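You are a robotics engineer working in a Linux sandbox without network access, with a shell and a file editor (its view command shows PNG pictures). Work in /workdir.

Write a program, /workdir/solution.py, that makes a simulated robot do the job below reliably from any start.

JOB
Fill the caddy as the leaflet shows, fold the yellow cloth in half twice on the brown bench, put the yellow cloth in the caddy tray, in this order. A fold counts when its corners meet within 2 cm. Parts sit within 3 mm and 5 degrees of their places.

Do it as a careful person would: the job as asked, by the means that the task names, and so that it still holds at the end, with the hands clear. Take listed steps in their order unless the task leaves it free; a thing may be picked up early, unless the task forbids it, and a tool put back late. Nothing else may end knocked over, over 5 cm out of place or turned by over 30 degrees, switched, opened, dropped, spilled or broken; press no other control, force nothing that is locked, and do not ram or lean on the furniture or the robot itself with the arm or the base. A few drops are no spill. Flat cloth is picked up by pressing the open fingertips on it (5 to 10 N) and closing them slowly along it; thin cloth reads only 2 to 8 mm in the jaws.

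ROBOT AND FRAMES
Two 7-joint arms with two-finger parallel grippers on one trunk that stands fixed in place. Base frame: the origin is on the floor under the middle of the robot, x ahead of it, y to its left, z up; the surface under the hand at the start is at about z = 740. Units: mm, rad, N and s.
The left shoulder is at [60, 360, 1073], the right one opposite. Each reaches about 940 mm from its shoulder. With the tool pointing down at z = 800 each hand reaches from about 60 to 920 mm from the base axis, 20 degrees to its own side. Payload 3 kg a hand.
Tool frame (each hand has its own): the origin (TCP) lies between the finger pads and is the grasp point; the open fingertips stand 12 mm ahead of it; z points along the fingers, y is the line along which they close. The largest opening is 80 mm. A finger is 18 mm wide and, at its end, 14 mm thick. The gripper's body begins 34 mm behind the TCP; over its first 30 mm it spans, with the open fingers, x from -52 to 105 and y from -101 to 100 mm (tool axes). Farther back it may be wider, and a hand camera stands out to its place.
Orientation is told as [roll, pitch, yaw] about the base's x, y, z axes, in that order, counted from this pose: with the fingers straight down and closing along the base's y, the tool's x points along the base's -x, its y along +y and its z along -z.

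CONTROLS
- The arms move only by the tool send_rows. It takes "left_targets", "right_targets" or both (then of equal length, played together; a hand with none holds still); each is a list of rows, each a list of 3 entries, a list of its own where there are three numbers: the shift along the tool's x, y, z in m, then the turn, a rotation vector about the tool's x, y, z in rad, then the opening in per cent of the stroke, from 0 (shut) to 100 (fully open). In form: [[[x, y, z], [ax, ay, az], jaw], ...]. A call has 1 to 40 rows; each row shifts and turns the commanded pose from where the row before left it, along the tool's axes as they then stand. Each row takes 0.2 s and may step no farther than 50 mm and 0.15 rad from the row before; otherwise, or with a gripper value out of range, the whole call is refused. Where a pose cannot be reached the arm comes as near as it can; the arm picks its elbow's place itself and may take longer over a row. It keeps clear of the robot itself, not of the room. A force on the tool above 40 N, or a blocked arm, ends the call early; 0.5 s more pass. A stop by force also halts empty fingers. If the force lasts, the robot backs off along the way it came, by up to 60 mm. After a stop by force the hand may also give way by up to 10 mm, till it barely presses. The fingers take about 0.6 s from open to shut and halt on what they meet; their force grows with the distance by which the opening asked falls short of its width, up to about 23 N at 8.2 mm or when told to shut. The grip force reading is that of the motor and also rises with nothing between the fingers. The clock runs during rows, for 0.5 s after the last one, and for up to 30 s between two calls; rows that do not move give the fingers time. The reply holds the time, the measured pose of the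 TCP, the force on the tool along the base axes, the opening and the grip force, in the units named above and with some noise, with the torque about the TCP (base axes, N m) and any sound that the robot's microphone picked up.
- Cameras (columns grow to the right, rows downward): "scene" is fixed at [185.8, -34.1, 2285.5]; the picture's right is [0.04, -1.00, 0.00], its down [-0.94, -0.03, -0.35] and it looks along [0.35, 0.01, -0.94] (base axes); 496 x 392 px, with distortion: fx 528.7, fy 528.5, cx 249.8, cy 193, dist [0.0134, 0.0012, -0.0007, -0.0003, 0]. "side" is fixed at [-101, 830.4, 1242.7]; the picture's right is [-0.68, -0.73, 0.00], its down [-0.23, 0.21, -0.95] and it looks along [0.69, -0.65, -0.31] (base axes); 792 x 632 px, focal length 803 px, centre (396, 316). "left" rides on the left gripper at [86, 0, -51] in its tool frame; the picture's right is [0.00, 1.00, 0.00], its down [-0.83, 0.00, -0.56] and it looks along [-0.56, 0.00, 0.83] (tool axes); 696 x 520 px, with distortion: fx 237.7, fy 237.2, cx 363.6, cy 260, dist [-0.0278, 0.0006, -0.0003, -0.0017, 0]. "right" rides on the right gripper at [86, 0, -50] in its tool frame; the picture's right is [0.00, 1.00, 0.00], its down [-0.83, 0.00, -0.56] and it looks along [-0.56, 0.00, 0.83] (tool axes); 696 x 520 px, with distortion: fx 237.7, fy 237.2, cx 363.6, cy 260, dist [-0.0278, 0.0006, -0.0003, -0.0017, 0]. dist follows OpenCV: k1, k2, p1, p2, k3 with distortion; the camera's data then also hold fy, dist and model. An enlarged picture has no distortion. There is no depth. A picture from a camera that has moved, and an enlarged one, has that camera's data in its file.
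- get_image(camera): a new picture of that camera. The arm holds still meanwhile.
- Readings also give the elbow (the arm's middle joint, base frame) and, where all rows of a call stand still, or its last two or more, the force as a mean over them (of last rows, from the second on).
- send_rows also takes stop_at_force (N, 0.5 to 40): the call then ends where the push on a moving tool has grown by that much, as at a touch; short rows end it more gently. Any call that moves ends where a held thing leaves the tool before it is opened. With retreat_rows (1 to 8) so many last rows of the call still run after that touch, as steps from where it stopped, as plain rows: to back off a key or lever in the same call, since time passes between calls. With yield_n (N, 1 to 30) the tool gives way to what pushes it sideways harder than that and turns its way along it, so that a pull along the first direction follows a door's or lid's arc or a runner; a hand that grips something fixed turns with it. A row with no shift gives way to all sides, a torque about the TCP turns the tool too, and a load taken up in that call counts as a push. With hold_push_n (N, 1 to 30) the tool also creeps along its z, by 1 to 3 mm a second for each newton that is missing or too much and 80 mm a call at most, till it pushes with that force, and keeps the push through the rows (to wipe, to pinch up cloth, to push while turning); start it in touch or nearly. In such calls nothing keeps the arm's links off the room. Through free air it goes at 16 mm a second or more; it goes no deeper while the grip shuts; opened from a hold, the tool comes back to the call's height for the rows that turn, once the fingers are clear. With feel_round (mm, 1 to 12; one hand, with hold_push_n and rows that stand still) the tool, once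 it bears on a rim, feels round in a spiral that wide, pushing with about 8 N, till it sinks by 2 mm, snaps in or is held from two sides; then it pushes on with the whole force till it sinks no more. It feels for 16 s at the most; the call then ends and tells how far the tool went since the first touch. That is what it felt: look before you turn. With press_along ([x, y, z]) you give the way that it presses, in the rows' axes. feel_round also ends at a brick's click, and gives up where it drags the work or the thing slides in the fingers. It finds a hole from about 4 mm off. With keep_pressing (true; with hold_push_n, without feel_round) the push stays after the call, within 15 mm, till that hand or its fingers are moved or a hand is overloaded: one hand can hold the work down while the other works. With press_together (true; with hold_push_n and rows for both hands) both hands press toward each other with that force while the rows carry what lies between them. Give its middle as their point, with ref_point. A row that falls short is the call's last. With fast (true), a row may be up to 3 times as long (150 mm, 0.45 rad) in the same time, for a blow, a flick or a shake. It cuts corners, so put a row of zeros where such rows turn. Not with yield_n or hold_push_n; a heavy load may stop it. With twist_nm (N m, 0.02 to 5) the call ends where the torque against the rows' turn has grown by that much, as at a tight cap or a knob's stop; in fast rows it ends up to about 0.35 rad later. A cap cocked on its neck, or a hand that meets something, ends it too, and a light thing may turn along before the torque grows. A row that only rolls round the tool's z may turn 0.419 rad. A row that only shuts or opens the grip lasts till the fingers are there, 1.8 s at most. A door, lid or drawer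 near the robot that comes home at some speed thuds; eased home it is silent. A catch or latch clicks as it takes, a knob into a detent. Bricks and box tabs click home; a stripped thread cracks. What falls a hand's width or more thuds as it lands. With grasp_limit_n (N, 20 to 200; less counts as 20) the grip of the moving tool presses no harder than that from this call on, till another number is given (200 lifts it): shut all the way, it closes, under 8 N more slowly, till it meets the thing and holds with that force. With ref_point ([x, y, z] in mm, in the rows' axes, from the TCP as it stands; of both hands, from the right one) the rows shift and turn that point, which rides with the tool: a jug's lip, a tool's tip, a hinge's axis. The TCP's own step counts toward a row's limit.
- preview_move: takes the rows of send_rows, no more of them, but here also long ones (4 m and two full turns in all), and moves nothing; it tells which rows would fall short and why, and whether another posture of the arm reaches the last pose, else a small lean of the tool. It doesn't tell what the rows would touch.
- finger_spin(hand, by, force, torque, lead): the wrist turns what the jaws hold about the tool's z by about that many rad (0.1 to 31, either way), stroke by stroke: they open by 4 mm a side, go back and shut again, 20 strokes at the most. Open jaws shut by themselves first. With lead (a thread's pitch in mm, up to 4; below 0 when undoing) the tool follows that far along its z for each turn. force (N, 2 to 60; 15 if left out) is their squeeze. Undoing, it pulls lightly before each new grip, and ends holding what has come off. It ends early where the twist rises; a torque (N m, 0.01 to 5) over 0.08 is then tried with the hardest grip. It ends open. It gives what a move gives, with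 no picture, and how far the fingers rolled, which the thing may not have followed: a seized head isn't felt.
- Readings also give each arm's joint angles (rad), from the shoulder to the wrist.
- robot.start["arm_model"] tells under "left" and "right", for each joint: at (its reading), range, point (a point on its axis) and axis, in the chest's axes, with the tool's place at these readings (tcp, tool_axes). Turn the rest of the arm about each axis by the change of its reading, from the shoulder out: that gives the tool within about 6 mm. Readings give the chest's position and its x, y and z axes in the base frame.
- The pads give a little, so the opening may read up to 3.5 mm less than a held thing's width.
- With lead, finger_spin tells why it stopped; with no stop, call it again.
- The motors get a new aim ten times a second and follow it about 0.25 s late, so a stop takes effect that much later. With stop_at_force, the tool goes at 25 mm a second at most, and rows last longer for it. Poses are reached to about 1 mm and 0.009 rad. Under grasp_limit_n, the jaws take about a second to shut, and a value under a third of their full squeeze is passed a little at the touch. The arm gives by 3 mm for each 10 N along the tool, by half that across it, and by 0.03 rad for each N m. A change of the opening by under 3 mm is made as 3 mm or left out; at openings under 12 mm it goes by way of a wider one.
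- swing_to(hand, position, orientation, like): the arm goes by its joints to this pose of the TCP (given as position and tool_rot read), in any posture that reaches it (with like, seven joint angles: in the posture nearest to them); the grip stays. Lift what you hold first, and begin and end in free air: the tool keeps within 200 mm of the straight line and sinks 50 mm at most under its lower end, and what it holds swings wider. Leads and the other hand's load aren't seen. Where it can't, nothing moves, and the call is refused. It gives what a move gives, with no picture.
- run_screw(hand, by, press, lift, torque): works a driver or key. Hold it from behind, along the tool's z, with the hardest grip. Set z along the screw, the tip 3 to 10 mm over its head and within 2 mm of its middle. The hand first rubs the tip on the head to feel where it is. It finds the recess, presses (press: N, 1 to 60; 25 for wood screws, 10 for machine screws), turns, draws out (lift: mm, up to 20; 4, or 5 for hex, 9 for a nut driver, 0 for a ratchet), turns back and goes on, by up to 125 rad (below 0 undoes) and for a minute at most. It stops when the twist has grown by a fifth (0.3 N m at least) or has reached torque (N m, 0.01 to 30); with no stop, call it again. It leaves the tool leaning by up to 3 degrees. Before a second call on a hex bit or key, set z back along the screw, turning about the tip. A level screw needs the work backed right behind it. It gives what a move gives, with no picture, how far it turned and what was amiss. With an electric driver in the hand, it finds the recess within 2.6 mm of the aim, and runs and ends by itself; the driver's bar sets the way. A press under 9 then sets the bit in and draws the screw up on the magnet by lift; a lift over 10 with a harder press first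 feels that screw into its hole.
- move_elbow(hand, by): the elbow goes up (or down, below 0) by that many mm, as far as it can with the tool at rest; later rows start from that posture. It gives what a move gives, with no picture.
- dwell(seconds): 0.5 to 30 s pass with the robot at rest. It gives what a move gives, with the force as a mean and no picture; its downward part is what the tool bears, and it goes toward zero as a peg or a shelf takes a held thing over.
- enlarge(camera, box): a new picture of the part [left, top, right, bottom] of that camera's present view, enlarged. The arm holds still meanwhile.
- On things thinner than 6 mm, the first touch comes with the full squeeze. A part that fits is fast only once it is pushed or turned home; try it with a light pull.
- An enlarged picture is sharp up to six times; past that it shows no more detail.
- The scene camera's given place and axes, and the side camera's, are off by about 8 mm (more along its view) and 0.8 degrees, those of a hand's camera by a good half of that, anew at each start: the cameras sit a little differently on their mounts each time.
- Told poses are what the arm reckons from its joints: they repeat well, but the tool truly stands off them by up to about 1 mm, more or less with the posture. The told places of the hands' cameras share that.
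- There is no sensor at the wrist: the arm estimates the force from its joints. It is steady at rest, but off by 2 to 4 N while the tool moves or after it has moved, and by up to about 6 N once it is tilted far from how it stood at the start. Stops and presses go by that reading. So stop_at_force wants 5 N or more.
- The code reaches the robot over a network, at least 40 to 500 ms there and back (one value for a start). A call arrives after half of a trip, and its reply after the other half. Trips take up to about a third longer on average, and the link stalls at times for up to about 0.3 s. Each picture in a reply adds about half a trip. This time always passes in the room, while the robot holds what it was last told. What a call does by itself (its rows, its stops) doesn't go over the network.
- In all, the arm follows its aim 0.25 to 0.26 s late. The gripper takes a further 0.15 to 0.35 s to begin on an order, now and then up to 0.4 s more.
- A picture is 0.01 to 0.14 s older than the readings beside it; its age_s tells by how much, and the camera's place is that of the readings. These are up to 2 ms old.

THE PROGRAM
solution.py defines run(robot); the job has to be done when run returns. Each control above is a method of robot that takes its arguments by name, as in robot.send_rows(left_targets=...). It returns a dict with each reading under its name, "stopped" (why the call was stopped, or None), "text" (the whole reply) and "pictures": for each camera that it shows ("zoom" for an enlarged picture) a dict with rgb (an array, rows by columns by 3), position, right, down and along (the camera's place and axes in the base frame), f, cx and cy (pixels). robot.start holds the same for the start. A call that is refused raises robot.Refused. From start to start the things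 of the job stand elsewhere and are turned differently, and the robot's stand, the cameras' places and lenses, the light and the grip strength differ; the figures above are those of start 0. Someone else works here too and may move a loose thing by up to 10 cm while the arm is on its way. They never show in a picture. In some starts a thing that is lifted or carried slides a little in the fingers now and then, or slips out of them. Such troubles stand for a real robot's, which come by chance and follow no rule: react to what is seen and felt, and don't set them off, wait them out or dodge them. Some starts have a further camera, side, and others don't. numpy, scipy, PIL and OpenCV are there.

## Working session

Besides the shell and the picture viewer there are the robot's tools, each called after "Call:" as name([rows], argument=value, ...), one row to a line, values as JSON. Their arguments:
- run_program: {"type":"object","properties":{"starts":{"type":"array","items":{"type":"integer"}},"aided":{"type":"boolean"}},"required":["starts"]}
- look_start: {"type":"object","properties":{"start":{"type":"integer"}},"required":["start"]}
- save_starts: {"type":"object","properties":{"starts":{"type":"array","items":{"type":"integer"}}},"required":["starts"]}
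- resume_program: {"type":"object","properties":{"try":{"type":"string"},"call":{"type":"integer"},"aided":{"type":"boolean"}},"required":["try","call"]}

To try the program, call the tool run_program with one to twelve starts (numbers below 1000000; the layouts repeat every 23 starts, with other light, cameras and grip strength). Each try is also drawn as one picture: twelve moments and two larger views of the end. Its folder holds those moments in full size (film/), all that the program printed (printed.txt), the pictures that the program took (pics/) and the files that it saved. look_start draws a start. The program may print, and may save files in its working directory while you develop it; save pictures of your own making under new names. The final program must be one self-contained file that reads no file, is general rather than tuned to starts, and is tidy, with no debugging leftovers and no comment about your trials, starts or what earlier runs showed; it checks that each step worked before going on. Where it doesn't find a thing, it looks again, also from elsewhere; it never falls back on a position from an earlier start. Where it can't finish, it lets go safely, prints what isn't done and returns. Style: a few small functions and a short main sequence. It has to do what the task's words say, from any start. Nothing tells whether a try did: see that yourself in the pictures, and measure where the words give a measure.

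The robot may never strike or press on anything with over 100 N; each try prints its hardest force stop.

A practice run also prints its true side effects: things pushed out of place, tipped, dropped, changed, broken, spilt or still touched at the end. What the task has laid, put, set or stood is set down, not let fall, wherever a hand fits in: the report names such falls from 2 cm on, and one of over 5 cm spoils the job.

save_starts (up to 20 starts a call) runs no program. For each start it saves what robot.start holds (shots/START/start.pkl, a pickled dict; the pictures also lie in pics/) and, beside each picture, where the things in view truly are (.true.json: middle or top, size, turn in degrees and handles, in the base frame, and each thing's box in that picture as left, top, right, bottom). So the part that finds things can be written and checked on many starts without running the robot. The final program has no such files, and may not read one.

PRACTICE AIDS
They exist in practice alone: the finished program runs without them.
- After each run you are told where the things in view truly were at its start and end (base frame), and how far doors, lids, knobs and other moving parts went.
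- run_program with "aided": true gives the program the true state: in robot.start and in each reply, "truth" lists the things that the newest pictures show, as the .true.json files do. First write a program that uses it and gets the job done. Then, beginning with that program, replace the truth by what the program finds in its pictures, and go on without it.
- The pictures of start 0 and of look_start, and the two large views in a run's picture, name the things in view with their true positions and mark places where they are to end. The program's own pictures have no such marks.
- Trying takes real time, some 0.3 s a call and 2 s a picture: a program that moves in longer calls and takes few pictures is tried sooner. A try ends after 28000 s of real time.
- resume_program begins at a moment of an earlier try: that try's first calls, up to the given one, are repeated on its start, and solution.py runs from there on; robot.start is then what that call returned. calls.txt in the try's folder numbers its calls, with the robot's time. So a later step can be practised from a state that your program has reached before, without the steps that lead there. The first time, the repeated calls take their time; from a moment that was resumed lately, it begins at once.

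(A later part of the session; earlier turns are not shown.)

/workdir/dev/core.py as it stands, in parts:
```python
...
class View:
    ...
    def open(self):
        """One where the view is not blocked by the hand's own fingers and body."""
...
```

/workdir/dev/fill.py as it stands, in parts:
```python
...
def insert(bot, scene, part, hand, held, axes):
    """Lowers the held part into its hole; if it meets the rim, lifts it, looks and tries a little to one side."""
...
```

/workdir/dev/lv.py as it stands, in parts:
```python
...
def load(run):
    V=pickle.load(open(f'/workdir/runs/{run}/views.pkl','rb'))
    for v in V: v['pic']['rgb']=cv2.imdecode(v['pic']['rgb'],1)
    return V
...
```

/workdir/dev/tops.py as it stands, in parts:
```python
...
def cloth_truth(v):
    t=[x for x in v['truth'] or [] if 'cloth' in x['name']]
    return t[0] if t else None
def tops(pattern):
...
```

```bash
cd /workdir; wc -l dev/*.py; cat dev/core.py
```

```text
   30 dev/ba.py
   44 dev/ba2.py
   70 dev/c1.py
  119 dev/c2.py
   43 dev/c3.py
  105 dev/c4.py
  293 dev/core.py
   69 dev/dbg.py
   23 dev/e1.py
   24 dev/e2.py
    6 dev/e3.py
  363 dev/fill.py
  247 dev/items.py
   14 dev/lv.py
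   13 dev/mont.py
   19 dev/ov.py
   25 dev/quick.py
   46 dev/shape.py
   17 dev/t1.py
   13 dev/t2.py
   11 dev/t3.py
   16 dev/tops.py
   27 dev/v.py
 1637 total
from functools import cached_property

import cv2
import numpy as np
from scipy.optimize import least_squares
from scipy.spatial.transform import Rotation

HANDS = ("left", "right")
SIDE = {"left": 1, "right": -1}
DOWN = np.diag([-1.0, 1.0, -1.0])
UP = np.array([0.0, 0.0, 1.0])
LEVEL = np.eye(3)
BENCH = 740.0


class Trouble(Exception):
    """A step could not be completed."""


# ---------------------------------------------------------------- geometry

def vec(*a):
    return np.array(a, float)


def at(xy, z):
    return vec(xy[0], xy[1], z)


def norm(v):
    return np.linalg.norm(v, axis=-1)


def unit(v):
    return v / (norm(v)[..., None] + 1e-12)


def turn(rotvec):
    return Rotation.from_rotvec(rotvec).as_matrix()


def circle(n):
    a = np.arange(n) * 2 * np.pi / n
    return np.column_stack([np.cos(a), np.sin(a), 0 * a])


def grid(xs, ys):
    return np.stack(np.meshgrid(xs, ys, [0.0], indexing="ij"), -1).reshape(-1, 3)


def square(span, step):
    return grid(*[np.arange(-span, span + step / 2, step)] * 2)


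def aim(yaw=0.0, tilt=0.0):
    """Tool axes with the fingers leaning forward by tilt, then turned about the vertical by yaw."""
    return turn(yaw * UP) @ turn([0, -tilt, 0]) @ DOWN


def yaw_of(hand, axes):
    """The tool's yaw, counted on the side to which this wrist can turn."""
    middle = -0.9 * SIDE[hand]
    return (np.arctan2(-axes[0, 1], axes[1, 1]) - middle + np.pi) % (2 * np.pi) - np.pi + middle


def shoulder(hand):
    return vec(60, 360 * SIDE[hand], 1073)


def bearing(hand, point):
    d = point[:2] - shoulder(hand)[:2]
    return np.arctan2(d[1], d[0])


def spare_reach(hand, point, axes):
    """How many mm the arm could still stretch at this pose."""
    d = point - 207 * axes[:, 2] - shoulder(hand)
    along = d @ axes[:, 2]
    return 715 - np.hypot(along, np.sqrt(d @ d - along ** 2) - 88)


# Balls (x, y, z, radius) that fill a hand and its wrist, in tool axes.
HAND_BALLS = vec((0, 0, -8, 22), *[(0, y, -66, 42) for y in (-66, -33, 0, 33, 66)], (60, 0, -75, 35), (100, 0, -75, 38),
                 *[(0, 0, z, 58) for z in (-130, -180, -230)])


def room_between(one, another):
    """The distance between two hands, each given as (position, axes)."""
    a, b = (position + HAND_BALLS[:, :3] @ axes.T for position, axes in (one, another))
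    return (norm(a[:, None] - b) - HAND_BALLS[:, 3] - HAND_BALLS[:, 3:]).min()


# ---------------------------------------------------------------- cameras

def sample(image, pixels):
    """Interpolated values of an image at pixels of any shape; zero outside it."""
    flat = pixels.reshape(-1, 2)
    padded = np.zeros((len(flat) // 1000 * 1000 + 1000, 2), np.float32)
    padded[:len(flat)] = flat
    out = cv2.remap(image, padded.reshape(-1, 1000, 2), None, cv2.INTER_LINEAR)
    return out.reshape((-1,) + image.shape[2:])[:len(flat)].reshape(pixels.shape[:-1] + image.shape[2:])


class View:
    """A picture with its camera model; mount is the correction of the camera's told place."""

    def __init__(self, picture, mount=np.zeros(6), hand=None, tool=None):
        self.picture, self.hand, self.tool = picture, hand, tool
        self.rgb = picture["rgb"]
        self.focal = vec(picture["f"], picture.get("fy", picture["f"]))
        self.centre = vec(picture["cx"], picture["cy"])
        self.dist = np.asarray(picture.get("dist", np.zeros(5)), float)
        self.maps = {}
        self.remount(mount)

    def remount(self, mount):
        told = np.column_stack([self.picture[k] for k in ("right", "down", "along")])
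        self.axes = told @ turn(mount[3:])
        self.eye = self.picture["position"] + told @ mount[:3]

    def pixels(self, points):
        c = (np.asarray(points, float) - self.eye) @ self.axes
        x, y = (np.clip(c[..., k] / np.maximum(c[..., 2], 1e-3), -2.2, 2.2) for k in (0, 1))
        k1, k2, p1, p2, k3 = self.dist
        s = x * x + y * y
        g = 1 + s * (k1 + s * (k2 + s * k3))
        u = x * g + 2 * p1 * x * y + p2 * (s + 2 * x * x)
        v = y * g + p1 * (s + 2 * y * y) + 2 * p2 * x * y
        return np.stack([u, v], -1) * self.focal + self.centre

    def rays(self, pixels):
        n = (np.asarray(pixels, float).reshape(-1, 1, 2) - self.centre) / self.focal
        n = cv2.undistortPoints(n, LEVEL, self.dist)[:, 0]
        return np.column_stack([n, np.ones(len(n))]) @ self.axes.T

    def on_level(self, pixels, z):
        d = self.rays(pixels)
        return self.eye + d * ((z - self.eye[2]) / d[:, 2])[:, None]

    def shows(self, pixels):
        return sample(self.open, pixels) > 0.99

    @cached_property
    def open(self):
        """One where the view is not blocked by the hand's own fingers and body."""
        mask = np.ones(self.rgb.shape[:2], np.uint8)
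        if self.tool:
            position, axes, gap = self.tool
            finger = [(x, gap / 2 + y, z) for x in (-12, 12) for y, z in ((-2, 15), (17, 15), (-2, -12), (8, -34), (42, -34))]
            body = [(x, y, z) for x, z in ((-40, -32), (22, -32), (22, -60)) for y in (-110, 110)]
            for part in (vec(*finger), vec(*finger) * [1, -1, 1], vec(*body)):
                cv2.fillConvexPoly(mask, cv2.convexHull(self.pixels(position + part @ axes.T).astype(np.int32)), 0)
        return mask.astype(np.float32)

    @cached_property
    def soft(self):
        return cv2.GaussianBlur(self.rgb.astype(np.float32), (0, 0), 0.7)

    @cached_property
    def tint(self):
        """Colours relative to the bench's: log ratios red/green and blue/green, and log brightness."""
        px = self.pixels(grid(np.arange(540, 1000, 8), np.arange(-320, 320, 8) + np.clip(self.eye[1], -200, 200)) + BENCH * UP)
        rgb = sample(self.soft, px[self.shows(px)]) + 1
        warm = (rgb[:, 0] > 1.1 * rgb[:, 2]) & (rgb[:, 0] < 2 * rgb[:, 2])
        bench = np.median(rgb[warm], 0) if warm.sum() > 20 else vec(170, 140, 120)
        f = np.log((self.soft + 12) / (bench + 12))
        return np.stack([f[..., 0] - f[..., 1], f[..., 2] - f[..., 1], f.mean(-1)], -1).astype(np.float32)

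    def edges(self, points, across, reach, brighter=False):
        """Finds the strongest edge within reach (mm) across each point.

        Returns which were found, and for these the normal of the plane through the eye and the edge, in camera axes."""
        pixel = norm(points - self.eye)[:, None] / self.focal[0]
        t = np.linspace(-1, 1, 61) * (reach + 3 * pixel)
        px = self.pixels(points[:, None] + t[..., None] * across[:, None])
        slope = np.gradient(np.sqrt(sample(self.soft, px)), axis=1) / ((t[:, 1:2] - t[:, :1]) / pixel)[..., None]
        strength = np.maximum(slope.sum(2), 0) / 1.7 if brighter else norm(slope)
        best = np.argmax(strength * (np.abs(t) <= reach + pixel), 1)[:, None]
        peak, where = np.take_along_axis(strength, best, 1), np.take_along_axis(t, best, 1)
        weight = np.maximum(strength - 0.6 * peak, 0) * (np.abs(t - where) < 2 * pixel) + 1e-9
        ray = unit(points + across * ((t * weight).sum(1) / weight.sum(1))[:, None] - self.eye)
        found = (peak[:, 0] > 0.2) & self.shows(px[:, 10]) & self.shows(px[:, -11])
        return found, unit(across - ray * (across * ray).sum(1)[:, None])[found] @ self.axes

    def miss(self, points, planes):
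        """How far (mm) the points lie off the planes that edges gave."""
        return (((points - self.eye) @ self.axes) * planes).sum(1)


# ---------------------------------------------------------------- the robot

class Bot:
    """Absolute moves and calibrated views on top of the robot's controls."""

    def __init__(self, robot):
        self.robot = robot
        self.state = dict(robot.start)
        self.jaw = {h: min(80.0, self.gap(h)) for h in HANDS}
        self.mount = {h: np.zeros(6) for h in HANDS}
        self.first = {}
        for h in HANDS:
            picture = self.state["pictures"].get(h) or self.call("get_image", camera=h)["pictures"][h]
            self.first[h] = View(picture), self.pos(h), self.rot(h)

    def call(self, name, **args):
        reply = getattr(self.robot, name)(**args)
        self.state.update(reply)
        return reply

    def pos(self, hand):
        return vec(*self.state[hand + "_position"])

    def rot(self, hand):
        return Rotation.from_euler("xyz", self.state[hand + "_tool_rot"]).as_matrix() @ DOWN

    def gap(self, hand):
        return self.state[hand + "_finger_gap"]

    def force(self, hand):
        return vec(*self.state[hand + "_ft_force"])

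    def look(self, hand, points=None):
        """A picture of the hand's camera: whole, or enlarged to the given points."""
        if points is None:
            picture = self.call("get_image", camera=hand)["pictures"][hand]
        else:
            picture = self.call("enlarge", camera=hand, box=self.box_round(hand, points))["pictures"]["zoom"]
        return View(picture, self.mount[hand], hand, (self.pos(hand), self.rot(hand), self.gap(hand)))

    def box_round(self, hand, points):
        """The part of the hand camera's present view that holds the points, worked out from its first picture."""
        view, position, axes = self.first[hand]
        view.remount(self.mount[hand])
        size = vec(*view.rgb.shape[1::-1])
        px = np.clip(view.pixels(position + (points - self.pos(hand)) @ self.rot(hand) @ axes.T), 0, size)
        half = size / 2 * np.clip((np.ptp(px, axis=0) / size).max() * 1.1, 1 / 5, 0.9)
        middle = np.clip((px.min(0) + px.max(0)) / 2, half, size - half)
        return [int(round(v)) for v in np.r_[middle - half, middle + half]]

    def rows(self, paths, step, spin):
        """Rows for {hand: [(position, axes, opening in mm), ...]}; None keeps a value."""
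        now = {h: (self.pos(h), self.rot(h), self.jaw[h]) for h in paths}
        rows = {h: [] for h in paths}
        for k in range(max(map(len, paths.values()))):
            legs, n = {}, 1
            for h, path in paths.items():
                goal = path[min(k, len(path) - 1)]
                (p0, r0, _), now[h] = now[h], tuple(a if b is None else b for a, b in zip(now[h], goal))
                p, r, _ = now[h]
                yaw = yaw_of(h, r) - yaw_of(h, r0)
                lean = Rotation.from_matrix(r0.T @ turn(-yaw * UP) @ r).as_rotvec()
                legs[h] = p - p0, r0, yaw, lean
                n = max(n, int(np.ceil(max(norm(p - p0) / step, (abs(yaw) + norm(lean)) / spin))))
            for h, (shift, r0, yaw, lean) in legs.items():
                axes = [turn(yaw * t * UP) @ r0 @ turn(lean * t) for t in np.arange(n + 1) / n]
                rows[h] += [[(a.T @ shift / n / 1000).tolist(), Rotation.from_matrix(a.T @ b).as_rotvec().tolist(),
                             float(now[h][2]) / 0.8] for a, b in zip(axes, axes[1:])]
        return rows

    def check(self, rows):
        """Refuses rows that would bring the hands together."""
        poses = {h: (self.pos(h), self.rot(h)) for h in HANDS}
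        least = min(room_between(*poses.values()) - 2, 10)
        for step in zip(*rows.values()):
            for h, (shift, spin, _) in zip(rows, step):
                poses[h] = poses[h][0] + poses[h][1] @ shift * 1000, poses[h][1] @ turn(spin)
            if room_between(*poses.values()) < least:
                raise Trouble("the hands would meet")

    def play(self, rows, **options):
        self.check(rows)
        for i in range(0, max(map(len, rows.values())), 40):
            part = {h: r[i:i + 40] for h, r in rows.items()}
            reply = self.call("send_rows", **{h + "_targets": r for h, r in part.items()}, **options)
            self.jaw.update({h: r[-1][2] * 0.8 for h, r in part.items()})
            if reply["stopped"]:
                return reply["stopped"]

    def both(self, paths, step=45.0, spin=0.145, **options):
        """Moves the hands together; returns why the move was stopped, if it was."""
        return self.play(self.rows(paths, step, spin), **options)

    def move(self, hand, *path, **options):
        return self.both({hand: path}, **options)

    def grip(self, hand, opening, **options):
        return self.play({hand: [[[0, 0, 0], [0, 0, 0], opening / 0.8]]}, **options)

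    def settle(self, hand, position, axes, within=0.4):
        """Corrects the remaining error of a pose."""
        for _ in range(3):
            if norm(self.pos(hand) - position) > within or norm((self.rot(hand) - axes).ravel()) > 0.012:
                self.move(hand, (position, axes, None), step=20)
```

```bash
cd /workdir && cat dev/lv.py dev/mont.py dev/dbg.py dev/quick.py dev/tops.py; cat runs/011_start9/calls.txt | cut -c1-200 | sed -n 54,130p
```

```text
import pickle,sys,cv2,numpy as np
sys.path.insert(0,'/workdir/dev')
from mont import mont
def load(run):
    V=pickle.load(open(f'/workdir/runs/{run}/views.pkl','rb'))
    for v in V: v['pic']['rgb']=cv2.imdecode(v['pic']['rgb'],1)
    return V
if __name__=='__main__':
    ims=[]
    for a in sys.argv[3:]:
        run,cs=a.split(':'); V={v['call']:v for v in load(run)}
        for c in (cs.split(',') if cs!='all' else V):
            im=V[int(c)]['pic']['rgb'][...,::-1].copy(); cv2.putText(im,f"{run.split('_')[1]} c{c}",(5,22),0,.8,(0,0,255),2); ims.append(im)
    mont(ims,'/workdir/dev/m.png',int(sys.argv[1]),int(sys.argv[2]))
import sys, cv2, numpy as np
def mont(files,out,cols=3,w=640):
    ims=[cv2.imread(f) if isinstance(f,str) else f for f in files]
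    ims=[cv2.resize(i,(w,int(i.shape[0]*w/i.shape[1])),interpolation=cv2.INTER_CUBIC if w>i.shape[1] else cv2.INTER_AREA) for i in ims]
    rows=[]
    for k in range(0,len(ims),cols):
        r=ims[k:k+cols]; h=max(i.shape[0] for i in r)
        r=[np.pad(i,((0,h-i.shape[0]),(0,0),(0,0))) for i in r]
        r+= [np.zeros((h,w,3),np.uint8)]*(cols-len(r))
        rows.append(np.hstack(r))
    cv2.imwrite(out,np.vstack(rows))
if __name__=='__main__':
    mont(sys.argv[4:],sys.argv[1],int(sys.argv[2]),int(sys.argv[3]))


# ---- dev only
import pickle, traceback, time
LOG = []
VIEWS = []
BOT = [None]
np.set_printoptions(suppress=True, linewidth=200, precision=2)


def log(*a):
    LOG.append(f"[{BOT[0].state['time_s']:.0f} c{BOT[0].calls}] " + " ".join(str(x) for x in a).replace("array", "").replace("np.float64", "").replace("np.float32", ""))
    open("log.txt", "w").write("\n".join(LOG) + "\n")


def truth(bot, key):
    for t in bot.state.get("truth") or []:
        if t["name"].endswith(key):
            return t


def tr(bot, part):
    t = truth(bot, part.name.split()[-1])
    return t and f"TRUE {t['centre']} tilt {t['tilt']} z {t['foot_top_z']}"


def trc(bot):
    t = truth(bot, "cloth")
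    return t and f"TRUE {[[int(x) for x in c] for c in t['own_corners']]} open {t['lies_open']} top {t['top_z']}"


_call, _look, _init = Bot.call, Bot.look, Bot.__init__


def call_(self, name, **args):
    r = _call(self, name, **args)
    self.calls += 1
    if r.get("stopped") and "as much as was asked" not in r["stopped"]:
        log("STOPPED", r["stopped"][:200])
    return r


def look_(self, *a, **k):
    v = _look(self, *a, **k)
    pic = dict(v.picture)
    pic["rgb"] = cv2.imencode(".png", pic["rgb"])[1]
    VIEWS.append(dict(pic=pic, hand=v.hand, tool=v.tool, mount=self.mount.get(v.hand), truth=self.state.get("truth"), call=self.calls, t=self.state["time_s"]))
    return v


def init_(self, robot):
    self.calls = 0
    BOT[0] = self
    _init(self, robot)


Bot.call, Bot.look, Bot.__init__ = call_, look_, init_
_run = run


def run(robot):
    t0 = time.time()
    try:
        _run(robot)
    except Exception:
        log(traceback.format_exc())
        print(traceback.format_exc()[-300:])
    log("real", round(time.time() - t0))
    pickle.dump(VIEWS, open("views.pkl", "wb"))


# ---- dev only: throw the parts off the bench
def quick_clear(bot, scene):
    calibrate_cameras(bot, scene, survey(bot, scene))
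    y0 = max(0, scene.caddy[1] + 325)
    for part, foot in sorted(scene.feet.items(), key=lambda f: -f[0].height):
        if foot[1] > y0 + 340:
            continue
        hand = "left"
        for tilt in (0.15, 0.3, 0.45, 0.6, 0.7):
            axes = aim(bearing(hand, foot), tilt)
            if spare_reach(hand, foot + part.hold * UP, axes) > 5:
                break
        bot.both({"left": [(at(foot, 920), axes, 80)], "right": [parked("right")]}, step=140, spin=0.4, fast=True)
        bot.move(hand, (foot + part.hold * UP, axes, 80))
        bot.grip(hand, 0)
        bot.move(hand, (at(foot, 980), None, None), (vec(400, 560, 980), aim(), None), step=140, spin=0.4, fast=True)
        bot.grip(hand, 80)
    scene.feet = {p: at(scene.hole(p), SEAT) for p in PARTS}
    scene.seated = list(PARTS)


def corners(bot):
    return vec(*truth(bot, "cloth")["own_corners"])
import sys,glob,os; sys.path.insert(0,'/workdir/dev')
from lv import *
for f in ('core','items','fill'): exec(open(f'/workdir/dev/{f}.py').read())
np.set_printoptions(suppress=True,precision=1,linewidth=200)
def mkview(v): return View(v['pic'],v['mount'],v['hand'],v['tool'])
def cloth_truth(v):
    t=[x for x in v['truth'] or [] if 'cloth' in x['name']]
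    return t[0] if t else None
def tops(pattern):
    out=[]; last=None
    for r in sorted(glob.glob(f'/workdir/runs/{pattern}')):
        for v in load(os.path.basename(r)):
            t=cloth_truth(v)
            if v['hand']=='left' and abs(v['tool'][0][2]-1080)<5 and v['tool'][2]>70 and t and t['own_corners']!=last:
                out.append((os.path.basename(r),v)); last=t['own_corners']
    return out
54 105.9 s get_image
55 106.4 s get_image
56 106.9 s get_image
57 110.3 s send_rows
58 113.9 s send_rows
59 115.6 s send_rows
60 122.6 s send_rows
61 123.8 s send_rows
62 124.1 s enlarge
63 125.5 s send_rows
64 127.1 s send_rows
65 128.3 s send_rows
66 128.6 s enlarge
67 130.8 s send_rows
68 132.4 s send_rows
69 140.0 s send_rows
70 141.8 s send_rows
71 142.2 s enlarge
72 143.6 s send_rows
73 145.4 s send_rows
74 146.5 s send_rows
75 146.9 s enlarge
76 148.7 s send_rows
77 150.2 s send_rows
78 155.0 s send_rows
79 156.3 s send_rows
80 156.6 s enlarge
81 158.0 s send_rows
82 159.9 s send_rows
83 160.9 s send_rows
84 161.2 s enlarge
85 162.8 s send_rows
86 164.6 s send_rows
87 170.6 s send_rows
88 171.9 s send_rows
89 172.2 s enlarge
90 173.6 s send_rows
91 175.4 s send_rows
92 176.4 s send_rows
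93 176.7 s enlarge
94 177.3 s get_image
95 181.9 s send_rows
96 191.5 s send_rows
97 193.0 s send_rows
98 196.1 s send_rows
99 198.0 s send_rows
100 200.6 s send_rows
101 201.8 s send_rows
102 202.2 s get_image
103 209.6 s send_rows
104 211.8 s send_rows
105 216.4 s send_rows
106 216.8 s enlarge
107 221.3 s send_rows
108 223.0 s send_rows
109 226.8 s send_rows
110 228.6 s send_rows
111 236.2 s send_rows
112 240.4 s send_rows
113 244.5 s send_rows
114 244.8 s get_image
115 247.3 s send_rows
116 247.7 s get_image
117 250.1 s send_rows
118 251.6 s send_rows
119 253.1 s send_rows
120 254.6 s send_rows
121 255.0 s get_image
122 259.8 s send_rows
123 260.1 s enlarge
```

```bash
cd /workdir && python -c "
import sys; sys.path.insert(0,'dev')
import pickle
v=pickle.load(open('runs/011_start9/views.pkl','rb'))
print(type(v), len(v))
print([ (x[0] if isinstance(x,(tuple,list)) else list(x.keys())) for x in v][:30] if not isinstance(v,dict) else list(v.keys()))
"
```

```text
<class 'list'> 16
[['pic', 'hand', 'tool', 'mount', 'truth', 'call', 't'], ['pic', 'hand', 'tool', 'mount', 'truth', 'call', 't'], ['pic', 'hand', 'tool', 'mount', 'truth', 'call', 't'], ['pic', 'hand', 'tool', 'mount', 'truth', 'call', 't'], ['pic', 'hand', 'tool', 'mount', 'truth', 'call', 't'], ['pic', 'hand', 'tool', 'mount', 'truth', 'call', 't'], ['pic', 'hand', 'tool', 'mount', 'truth', 'call', 't'], ['pic', 'hand', 'tool', 'mount', 'truth', 'call', 't'], ['pic', 'hand', 'tool', 'mount', 'truth', 'call', 't'], ['pic', 'hand', 'tool', 'mount', 'truth', 'call', 't'], ['pic', 'hand', 'tool', 'mount', 'truth', 'call', 't'], ['pic', 'hand', 'tool', 'mount', 'truth', 'call', 't'], ['pic', 'hand', 'tool', 'mount', 'truth', 'call', 't'], ['pic', 'hand', 'tool', 'mount', 'truth', 'call', 't'], ['pic', 'hand', 'tool',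 'mount', 'truth', 'call', 't'], ['pic', 'hand', 'tool', 'mount', 'truth', 'call', 't']]
```

```bash
cd /workdir && python dev/lv.py 4 480 011_start9:all && echo ok
```

```text
ok
```

View /workdir/dev/m.png

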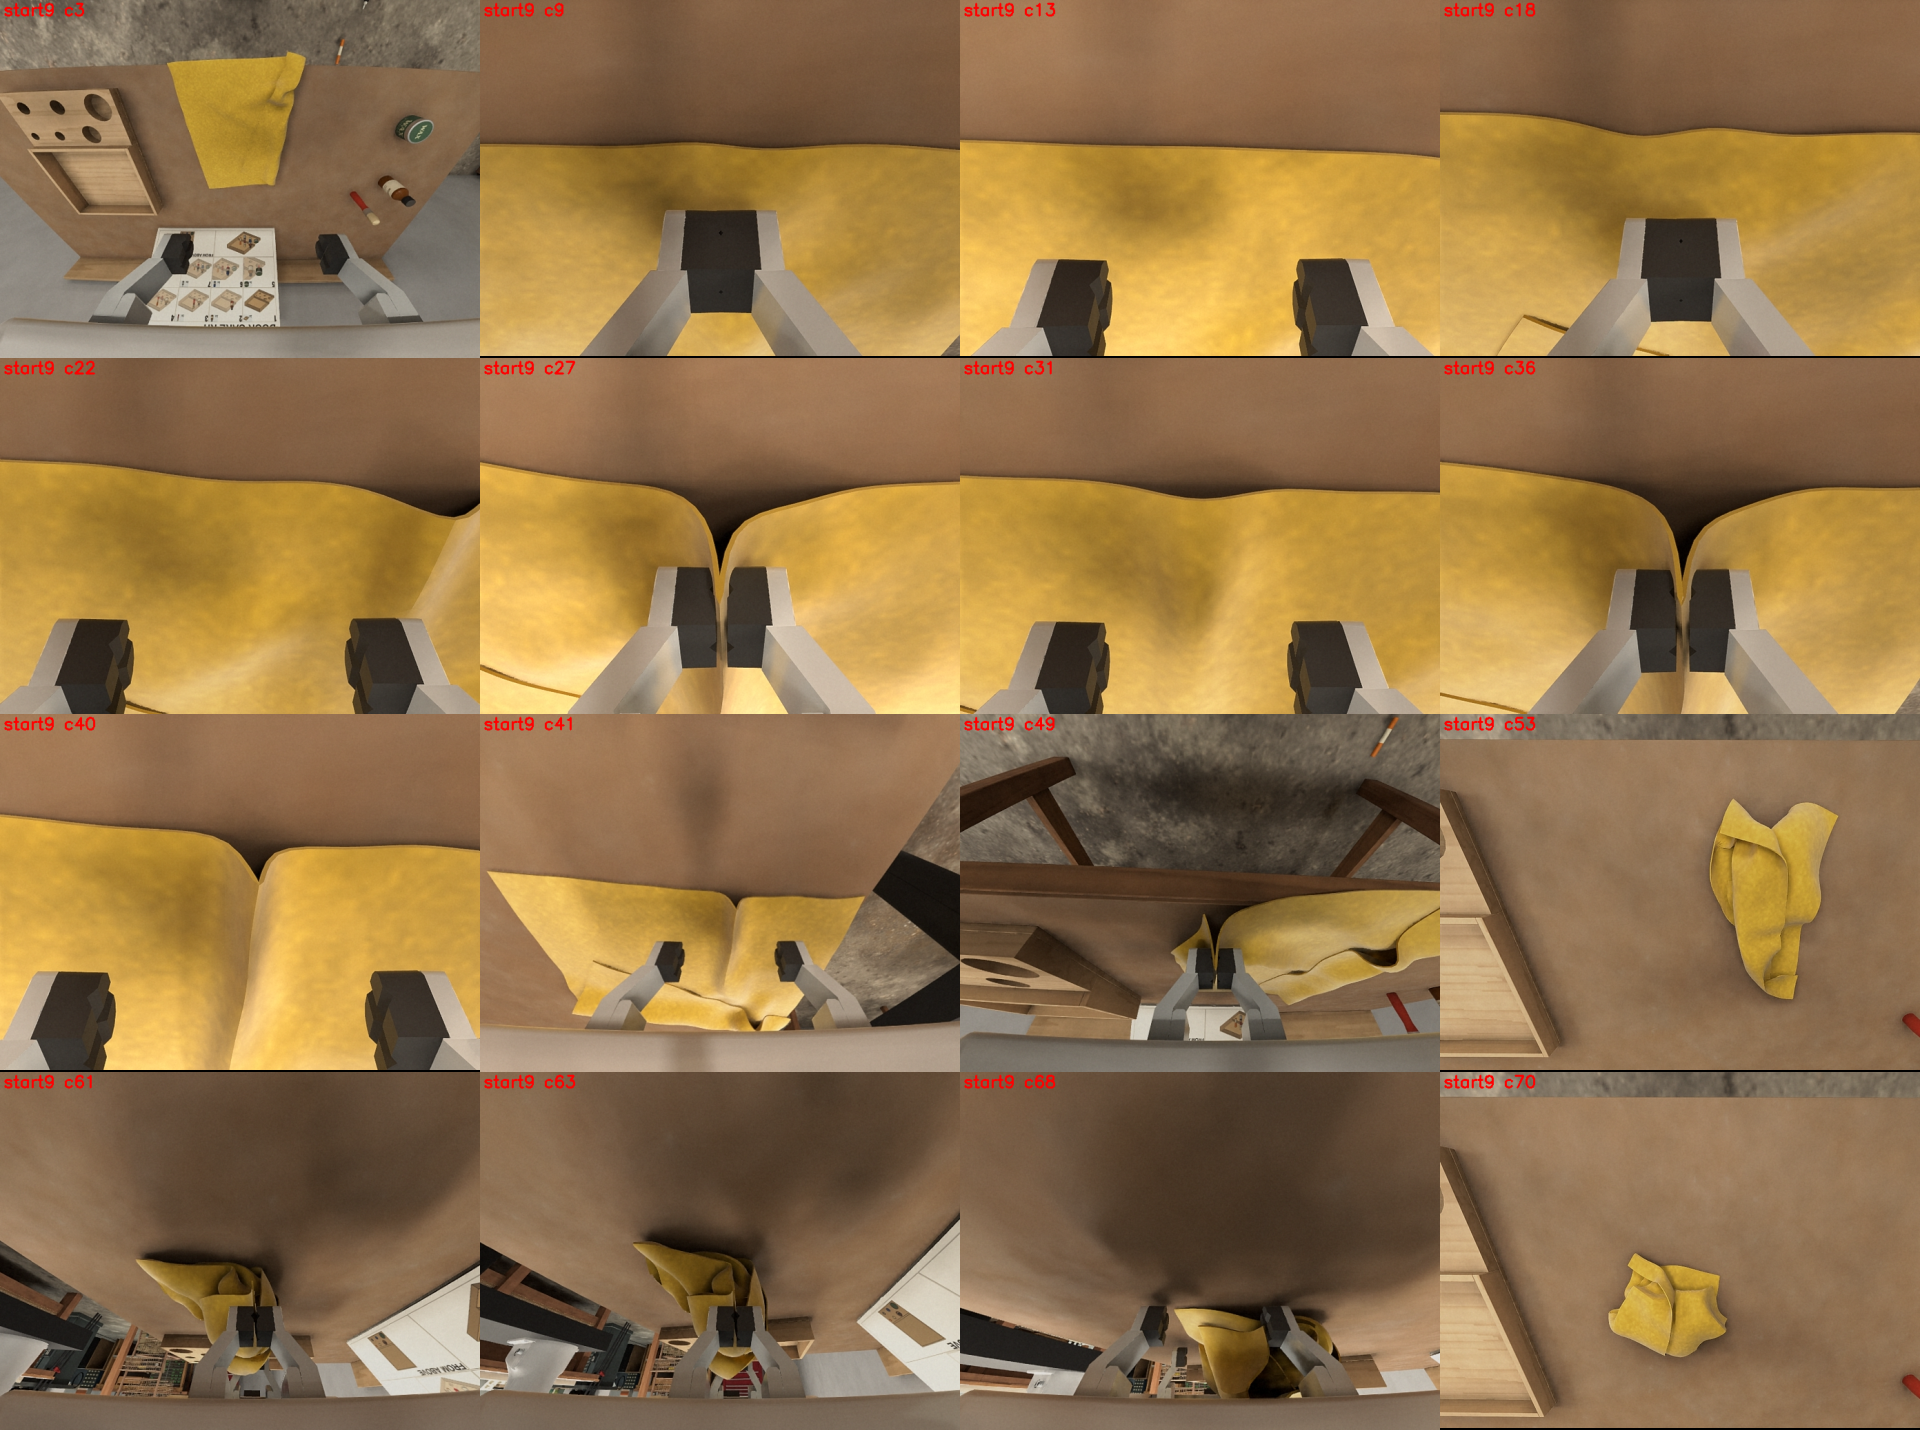

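```bash
cd /workdir && cat dev/t3.py; python - <<'E'
exec(open('dev/tops.py').read())
for r,v in tops('00[89]*'):
    t=cloth_truth(v)
    print(r,v['call'],t['lies_open'],t['top_z'],end=' | ')
E
python dev/t3.py >/dev/null 2>&1; sed -n 1,140p dev/fill.py
```

```text
from tops import *
ims=[]
for r,v in tops('00[89]_*'):
    view=mkview(v); t=cloth_truth(v); y0=t['centre'][1]; x0=t['centre'][0]
    g=grid(np.arange(x0+200,x0-200,-1.),np.arange(y0+200,y0-200,-1.)).reshape(400,400,3)+741*UP
    im=sample(view.rgb,view.pixels(g))[...,::-1].copy()
    for k,c in enumerate(t['own_corners']):
        q=view.on_level(view.pixels(np.array([c])),741)[0]
        cv2.circle(im,(int(y0+200-q[1]),int(x0+200-q[0])),7,(0,0,255) if c[2]<746 else (255,0,0),1)
    cv2.putText(im,f"{r[2:3]}/{r[9:]} c{v['call']} {t['lies_open']}",(5,20),0,.6,(0,0,255),2); ims.append(im)
print(len(ims)); mont(ims,'/workdir/dev/m.png',8,250)
008_start0 37 0.2 808.0 | 008_start0 50 0.25 808.0 | 008_start1 42 0.25 801.0 | 008_start1 55 0.3 802.0 | 008_start1 66 0.46 789.0 | 008_start1 77 0.24 807.0 | 008_start10 42 0.19 828.0 | 008_start10 55 0.19 812.0 | 008_start10 66 0.4 783.0 | 008_start10 77 0.37 778.0 | 008_start3 47 0.23 797.0 | 008_start3 60 0.26 796.0 | 008_start3 71 0.31 786.0 | 008_start3 82 0.31 786.0 | 009_start0 37 0.2 808.0 | 009_start0 58 0.6 778.0 | 009_start0 81 0.78 771.0 | 009_start0 101 0.37 799.0 | 009_start0 126 0.23 825.0 | 009_start1 42 0.25 801.0 | 009_start1 63 0.66 785.0 | 009_start1 83 0.25 807.0 | 009_start1 90 0.25 794.0 | 009_start1 111 0.36 803.0 | 009_start1 131 0.18 827.0 | 009_start1 152 0.38 787.0 | 009_start10 42 0.19 828.0 | 009_start10 60 0.24 802.0 | 009_start10 78 0.27 791.0 | 009_start10 103 0.27 806.0 | 009_start10 126 0.19 1093.0 | 009_start10 128 0.18 1093.0 | 009_start19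 32 0.27 803.0 | 009_start19 53 0.7 786.0 | 009_start19 62 0.74 767.0 | 009_start19 101 0.31 787.0 | 009_start19 124 0.53 765.0 | 009_start3 47 0.23 797.0 | 009_start3 65 0.23 799.0 | 009_start3 86 0.33 791.0 | 009_start3 106 0.18 818.0 | 009_start3 127 0.35 803.0 | 009_start3 150 0.31 794.0 | 009_start9 32 0.21 811.0 | 009_start9 53 0.73 771.0 | 009_start9 62 0.72 766.0 | 009_start9 69 0.72 767.0 | 009_start9 90 0.71 785.0 | 009_start9 113 0.71 788.0 | 009_start9 136 0.41 788.0 | 

# ---------------------------------------------------------------- what is where

class Scene:
    """The last seen places: the parts' feet, the caddy, and points on the cloth and the leaflet."""

    def __init__(self):
        self.feet, self.seated = {}, []
        self.caddy, self.caddy_axes = None, LEVEL
        self.clutter = np.zeros((0, 3))

    def hole(self, part):
        return self.caddy + self.caddy_axes @ part.hole

    def caddy_points(self):
        top = grid(np.linspace(-170, 170, 18), np.linspace(-125, 125, 14))
        return self.caddy + (top + 17 * UP * (top[:, :1] > -55)) @ self.caddy_axes.T

    def obstacles(self, without=None):
        """Balls (x, y, z, radius) that fill the standing parts and the clutter."""
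        balls = [np.column_stack([foot + p.z[:, None] * UP, p.r]) for p, foot in self.feet.items() if p is not without]
        return np.vstack(balls + [np.column_stack([self.clutter, np.full(len(self.clutter), -6)])])


def yellow(view):
    return ((view.tint[..., 1] < -0.27) & (view.tint[..., 0] < 0.02 - 0.12 * view.tint[..., 1])).astype(np.float32)


def find_clutter(views):
    """Points on the heaped cloth and on the leaning leaflet."""
    ground = grid(np.arange(530, 1100, 12), np.arange(-900, 900, 12)) + BENCH * UP
    points = []
    for view in views:
        cloth = cv2.erode(yellow(view), np.ones((3, 3)))
        near = ground[norm((ground - view.eye)[:, :2]) < 420]
        points += [near[sample(cloth, view.pixels(near + 25 * UP)) > 0.5] + h * UP for h in (20, 50)]
        white = cv2.erode((likeness(view, "white") > 0.3).astype(np.float32), np.ones((5, 5)))
        sheet = ground[(sample(white, view.pixels(ground)) > 0.5) & (ground[:, 0] > 880) & (np.abs(ground[:, 1] - view.eye[1]) < 350)]
        if len(sheet) > 20:
            points.append(sheet + 1.5 * (sheet[:, :1] - np.percentile(sheet[:, 0], 3)) * UP)
    return np.vstack(points)


def viewpoint(hand, target, yaw, height, back=0.0):
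    """A reachable pose from which the hand's camera has the target in the open part of its picture."""
    axes = aim(yaw)
    position = at(target, height) - back * turn(yaw * UP)[:, 0]
    while spare_reach(hand, position, axes) < 25:
        position += 10 * unit(at(shoulder(hand) - position, 0))
    return position, axes, 80


def parked(hand):
    return vec(470, 540 * SIDE[hand], 1060), aim(), 80


def look_with_both(bot, poses):
    bot.both({h: [poses[h], poses[h]] for h in HANDS})
    return [bot.look(h) for h in HANDS]


def survey(bot, scene):
    """Finds the parts that are still loose, the caddy, and the clutter; looks from more places if need be."""
    loose = [p for p in PARTS if p not in scene.seated]
    views, found, caddy = [], {p: (None, -1.0) for p in loose}, (None, None, -1.0)
    for x, left, right, z in ((670, 380, -400, 1100), (600, 130, -200, 1130), (680, 560, -560, 1020), (720, 230, -170, 1000)):
        new = look_with_both(bot, {"left": (vec(x, left, z), aim(), 80), "right": (vec(x, right, z), aim(), 80)})
        views += new
        found = {p: max(found[p], scan_for(p, new), key=lambda f: f[1]) for p in loose}
        if loose:
            caddy = max(caddy, scan_for_caddy(new, loose), key=lambda c: c[2])
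        if len(views) > 2 and caddy[2] > SEEN and all(score > SEEN + 0.1 for _, score in found.values()):
            break
    log("survey", len(views), {p.name: (f[0].round(), round(f[1], 2)) for p, f in found.items()}, caddy[0], caddy[2])
    if caddy[2] < SEEN:
        raise Trouble("the caddy was not found")
    scene.caddy, scene.caddy_axes = caddy[:2]
    scene.feet = {p: at(scene.hole(p), SEAT) for p in scene.seated}
    scene.feet.update({p: foot for p, (foot, score) in found.items() if score > SEEN})
    scene.clutter = find_clutter(views)
    return views


def align_caddy(scene, holes):
    """Fits the caddy's pose to measured holes {part: centre}."""
    seen, model = vec(*holes.values()), vec(*[p.hole for p in holes])
    if len(holes) > 1:
        a, b = model - model.mean(0), seen - seen.mean(0)
        scene.caddy_axes = turn(np.arctan2(np.cross(a, b)[:, 2].sum(), (a * b).sum()) * UP)
    scene.caddy = seen.mean(0) - scene.caddy_axes @ model.mean(0)


def calibrate_cameras(bot, scene, views):
    """Views the parts and the holes from several sides and corrects the hand cameras' told places."""
    targets = {"left": np.median(list(scene.feet.values()), axis=0), "right": np.mean([scene.hole(p) for p in PARTS], 0)}
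    for turned, height, back in ((1.0, 0, 30), (0.0, -30, 0), (-1.1, 0, 30)):
        views = views + look_with_both(bot, {
            h: viewpoint(h, targets[h], turned * SIDE[h], height + (975 if h == "left" else 930), back - 40 * (h == "right")) for h in HANDS})
    bot.mount, where = calibrate(views, {**scene.feet, **{HOLE[p]: scene.hole(p) for p in PARTS}})
    scene.feet = {p: where[p] for p in scene.feet}
    align_caddy(scene, {p: where[HOLE[p]] for p in PARTS})
    log("mount", bot.mount, scene.caddy, scene.caddy_axes[1, 0], {p.name: f.round(1) for p, f in scene.feet.items()})


# ---------------------------------------------------------------- choosing grips

# Boxes round the gripper's body, its camera and the wrist, in tool axes with y mirrored.
HULL = vec(((-52, 0, -110), (40, 103, -34)), ((40, 0, -110), (105, 26, -38)), ((100, 0, -115), (130, 26, -66)), ((-56, 0, -270), (56, 56, -100)))
TILTS = np.radians([0, 8, 15, 22, 28, 33, 37, 41, -12, -24, -34, -42])


def clearance(position, axes, boxes, balls):
    q = (balls[:, :3] - position) @ axes
    q[:, 1] = np.abs(q[:, 1])
    return (norm(np.maximum(np.maximum(boxes[:, :1] - q, q - boxes[:, 1:]), 0)) - balls[:, 3]).min(initial=100)


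def best_yaw(hand, scene, part, foot, tilt, opening):
    """The yaw with the most room for holding the part at this foot and tilt, and its merit (about mm of room)."""
    position = foot + part.hold * UP
    balls, caddy = scene.obstacles(part), np.column_stack([scene.caddy_points(), np.zeros(18 * 14)])
    balls, caddy = (b[norm(b[:, :3] - position) < 260] for b in (balls, caddy))
    y = opening / 2
    fingers = vec(((-10, 0, -14), (10, y + 15, 12)), ((-12, 0, -34), (12, y + 40, -10)))
    best = 0.0, -100.0
    for off in np.radians(np.arange(-90, 191, 10)):
        yaw = bearing(hand, position) - SIDE[hand] * off
        axes = aim(yaw, tilt)
        reach = spare_reach(hand, position, axes)
        if reach < 0 or abs(yaw + 0.9 * SIDE[hand]) > 3.0:
            continue
        camera = position + axes @ vec(105, 0, -38)
        room = min(clearance(position, axes, np.vstack([HULL, fingers]), balls), clearance(position, axes, HULL, caddy),
                   camera[2] - BENCH + 4 if camera[0] > 480 else 100, 30)
        merit = min(room, 9 + 0.25 * room) - 2.5 * abs(off) - 0.3 * max(0, 20 - reach) - 8 * abs(tilt) * abs(np.sin(off))
        best = max(best, (yaw, merit), key=lambda b: b[1])
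    return best
```

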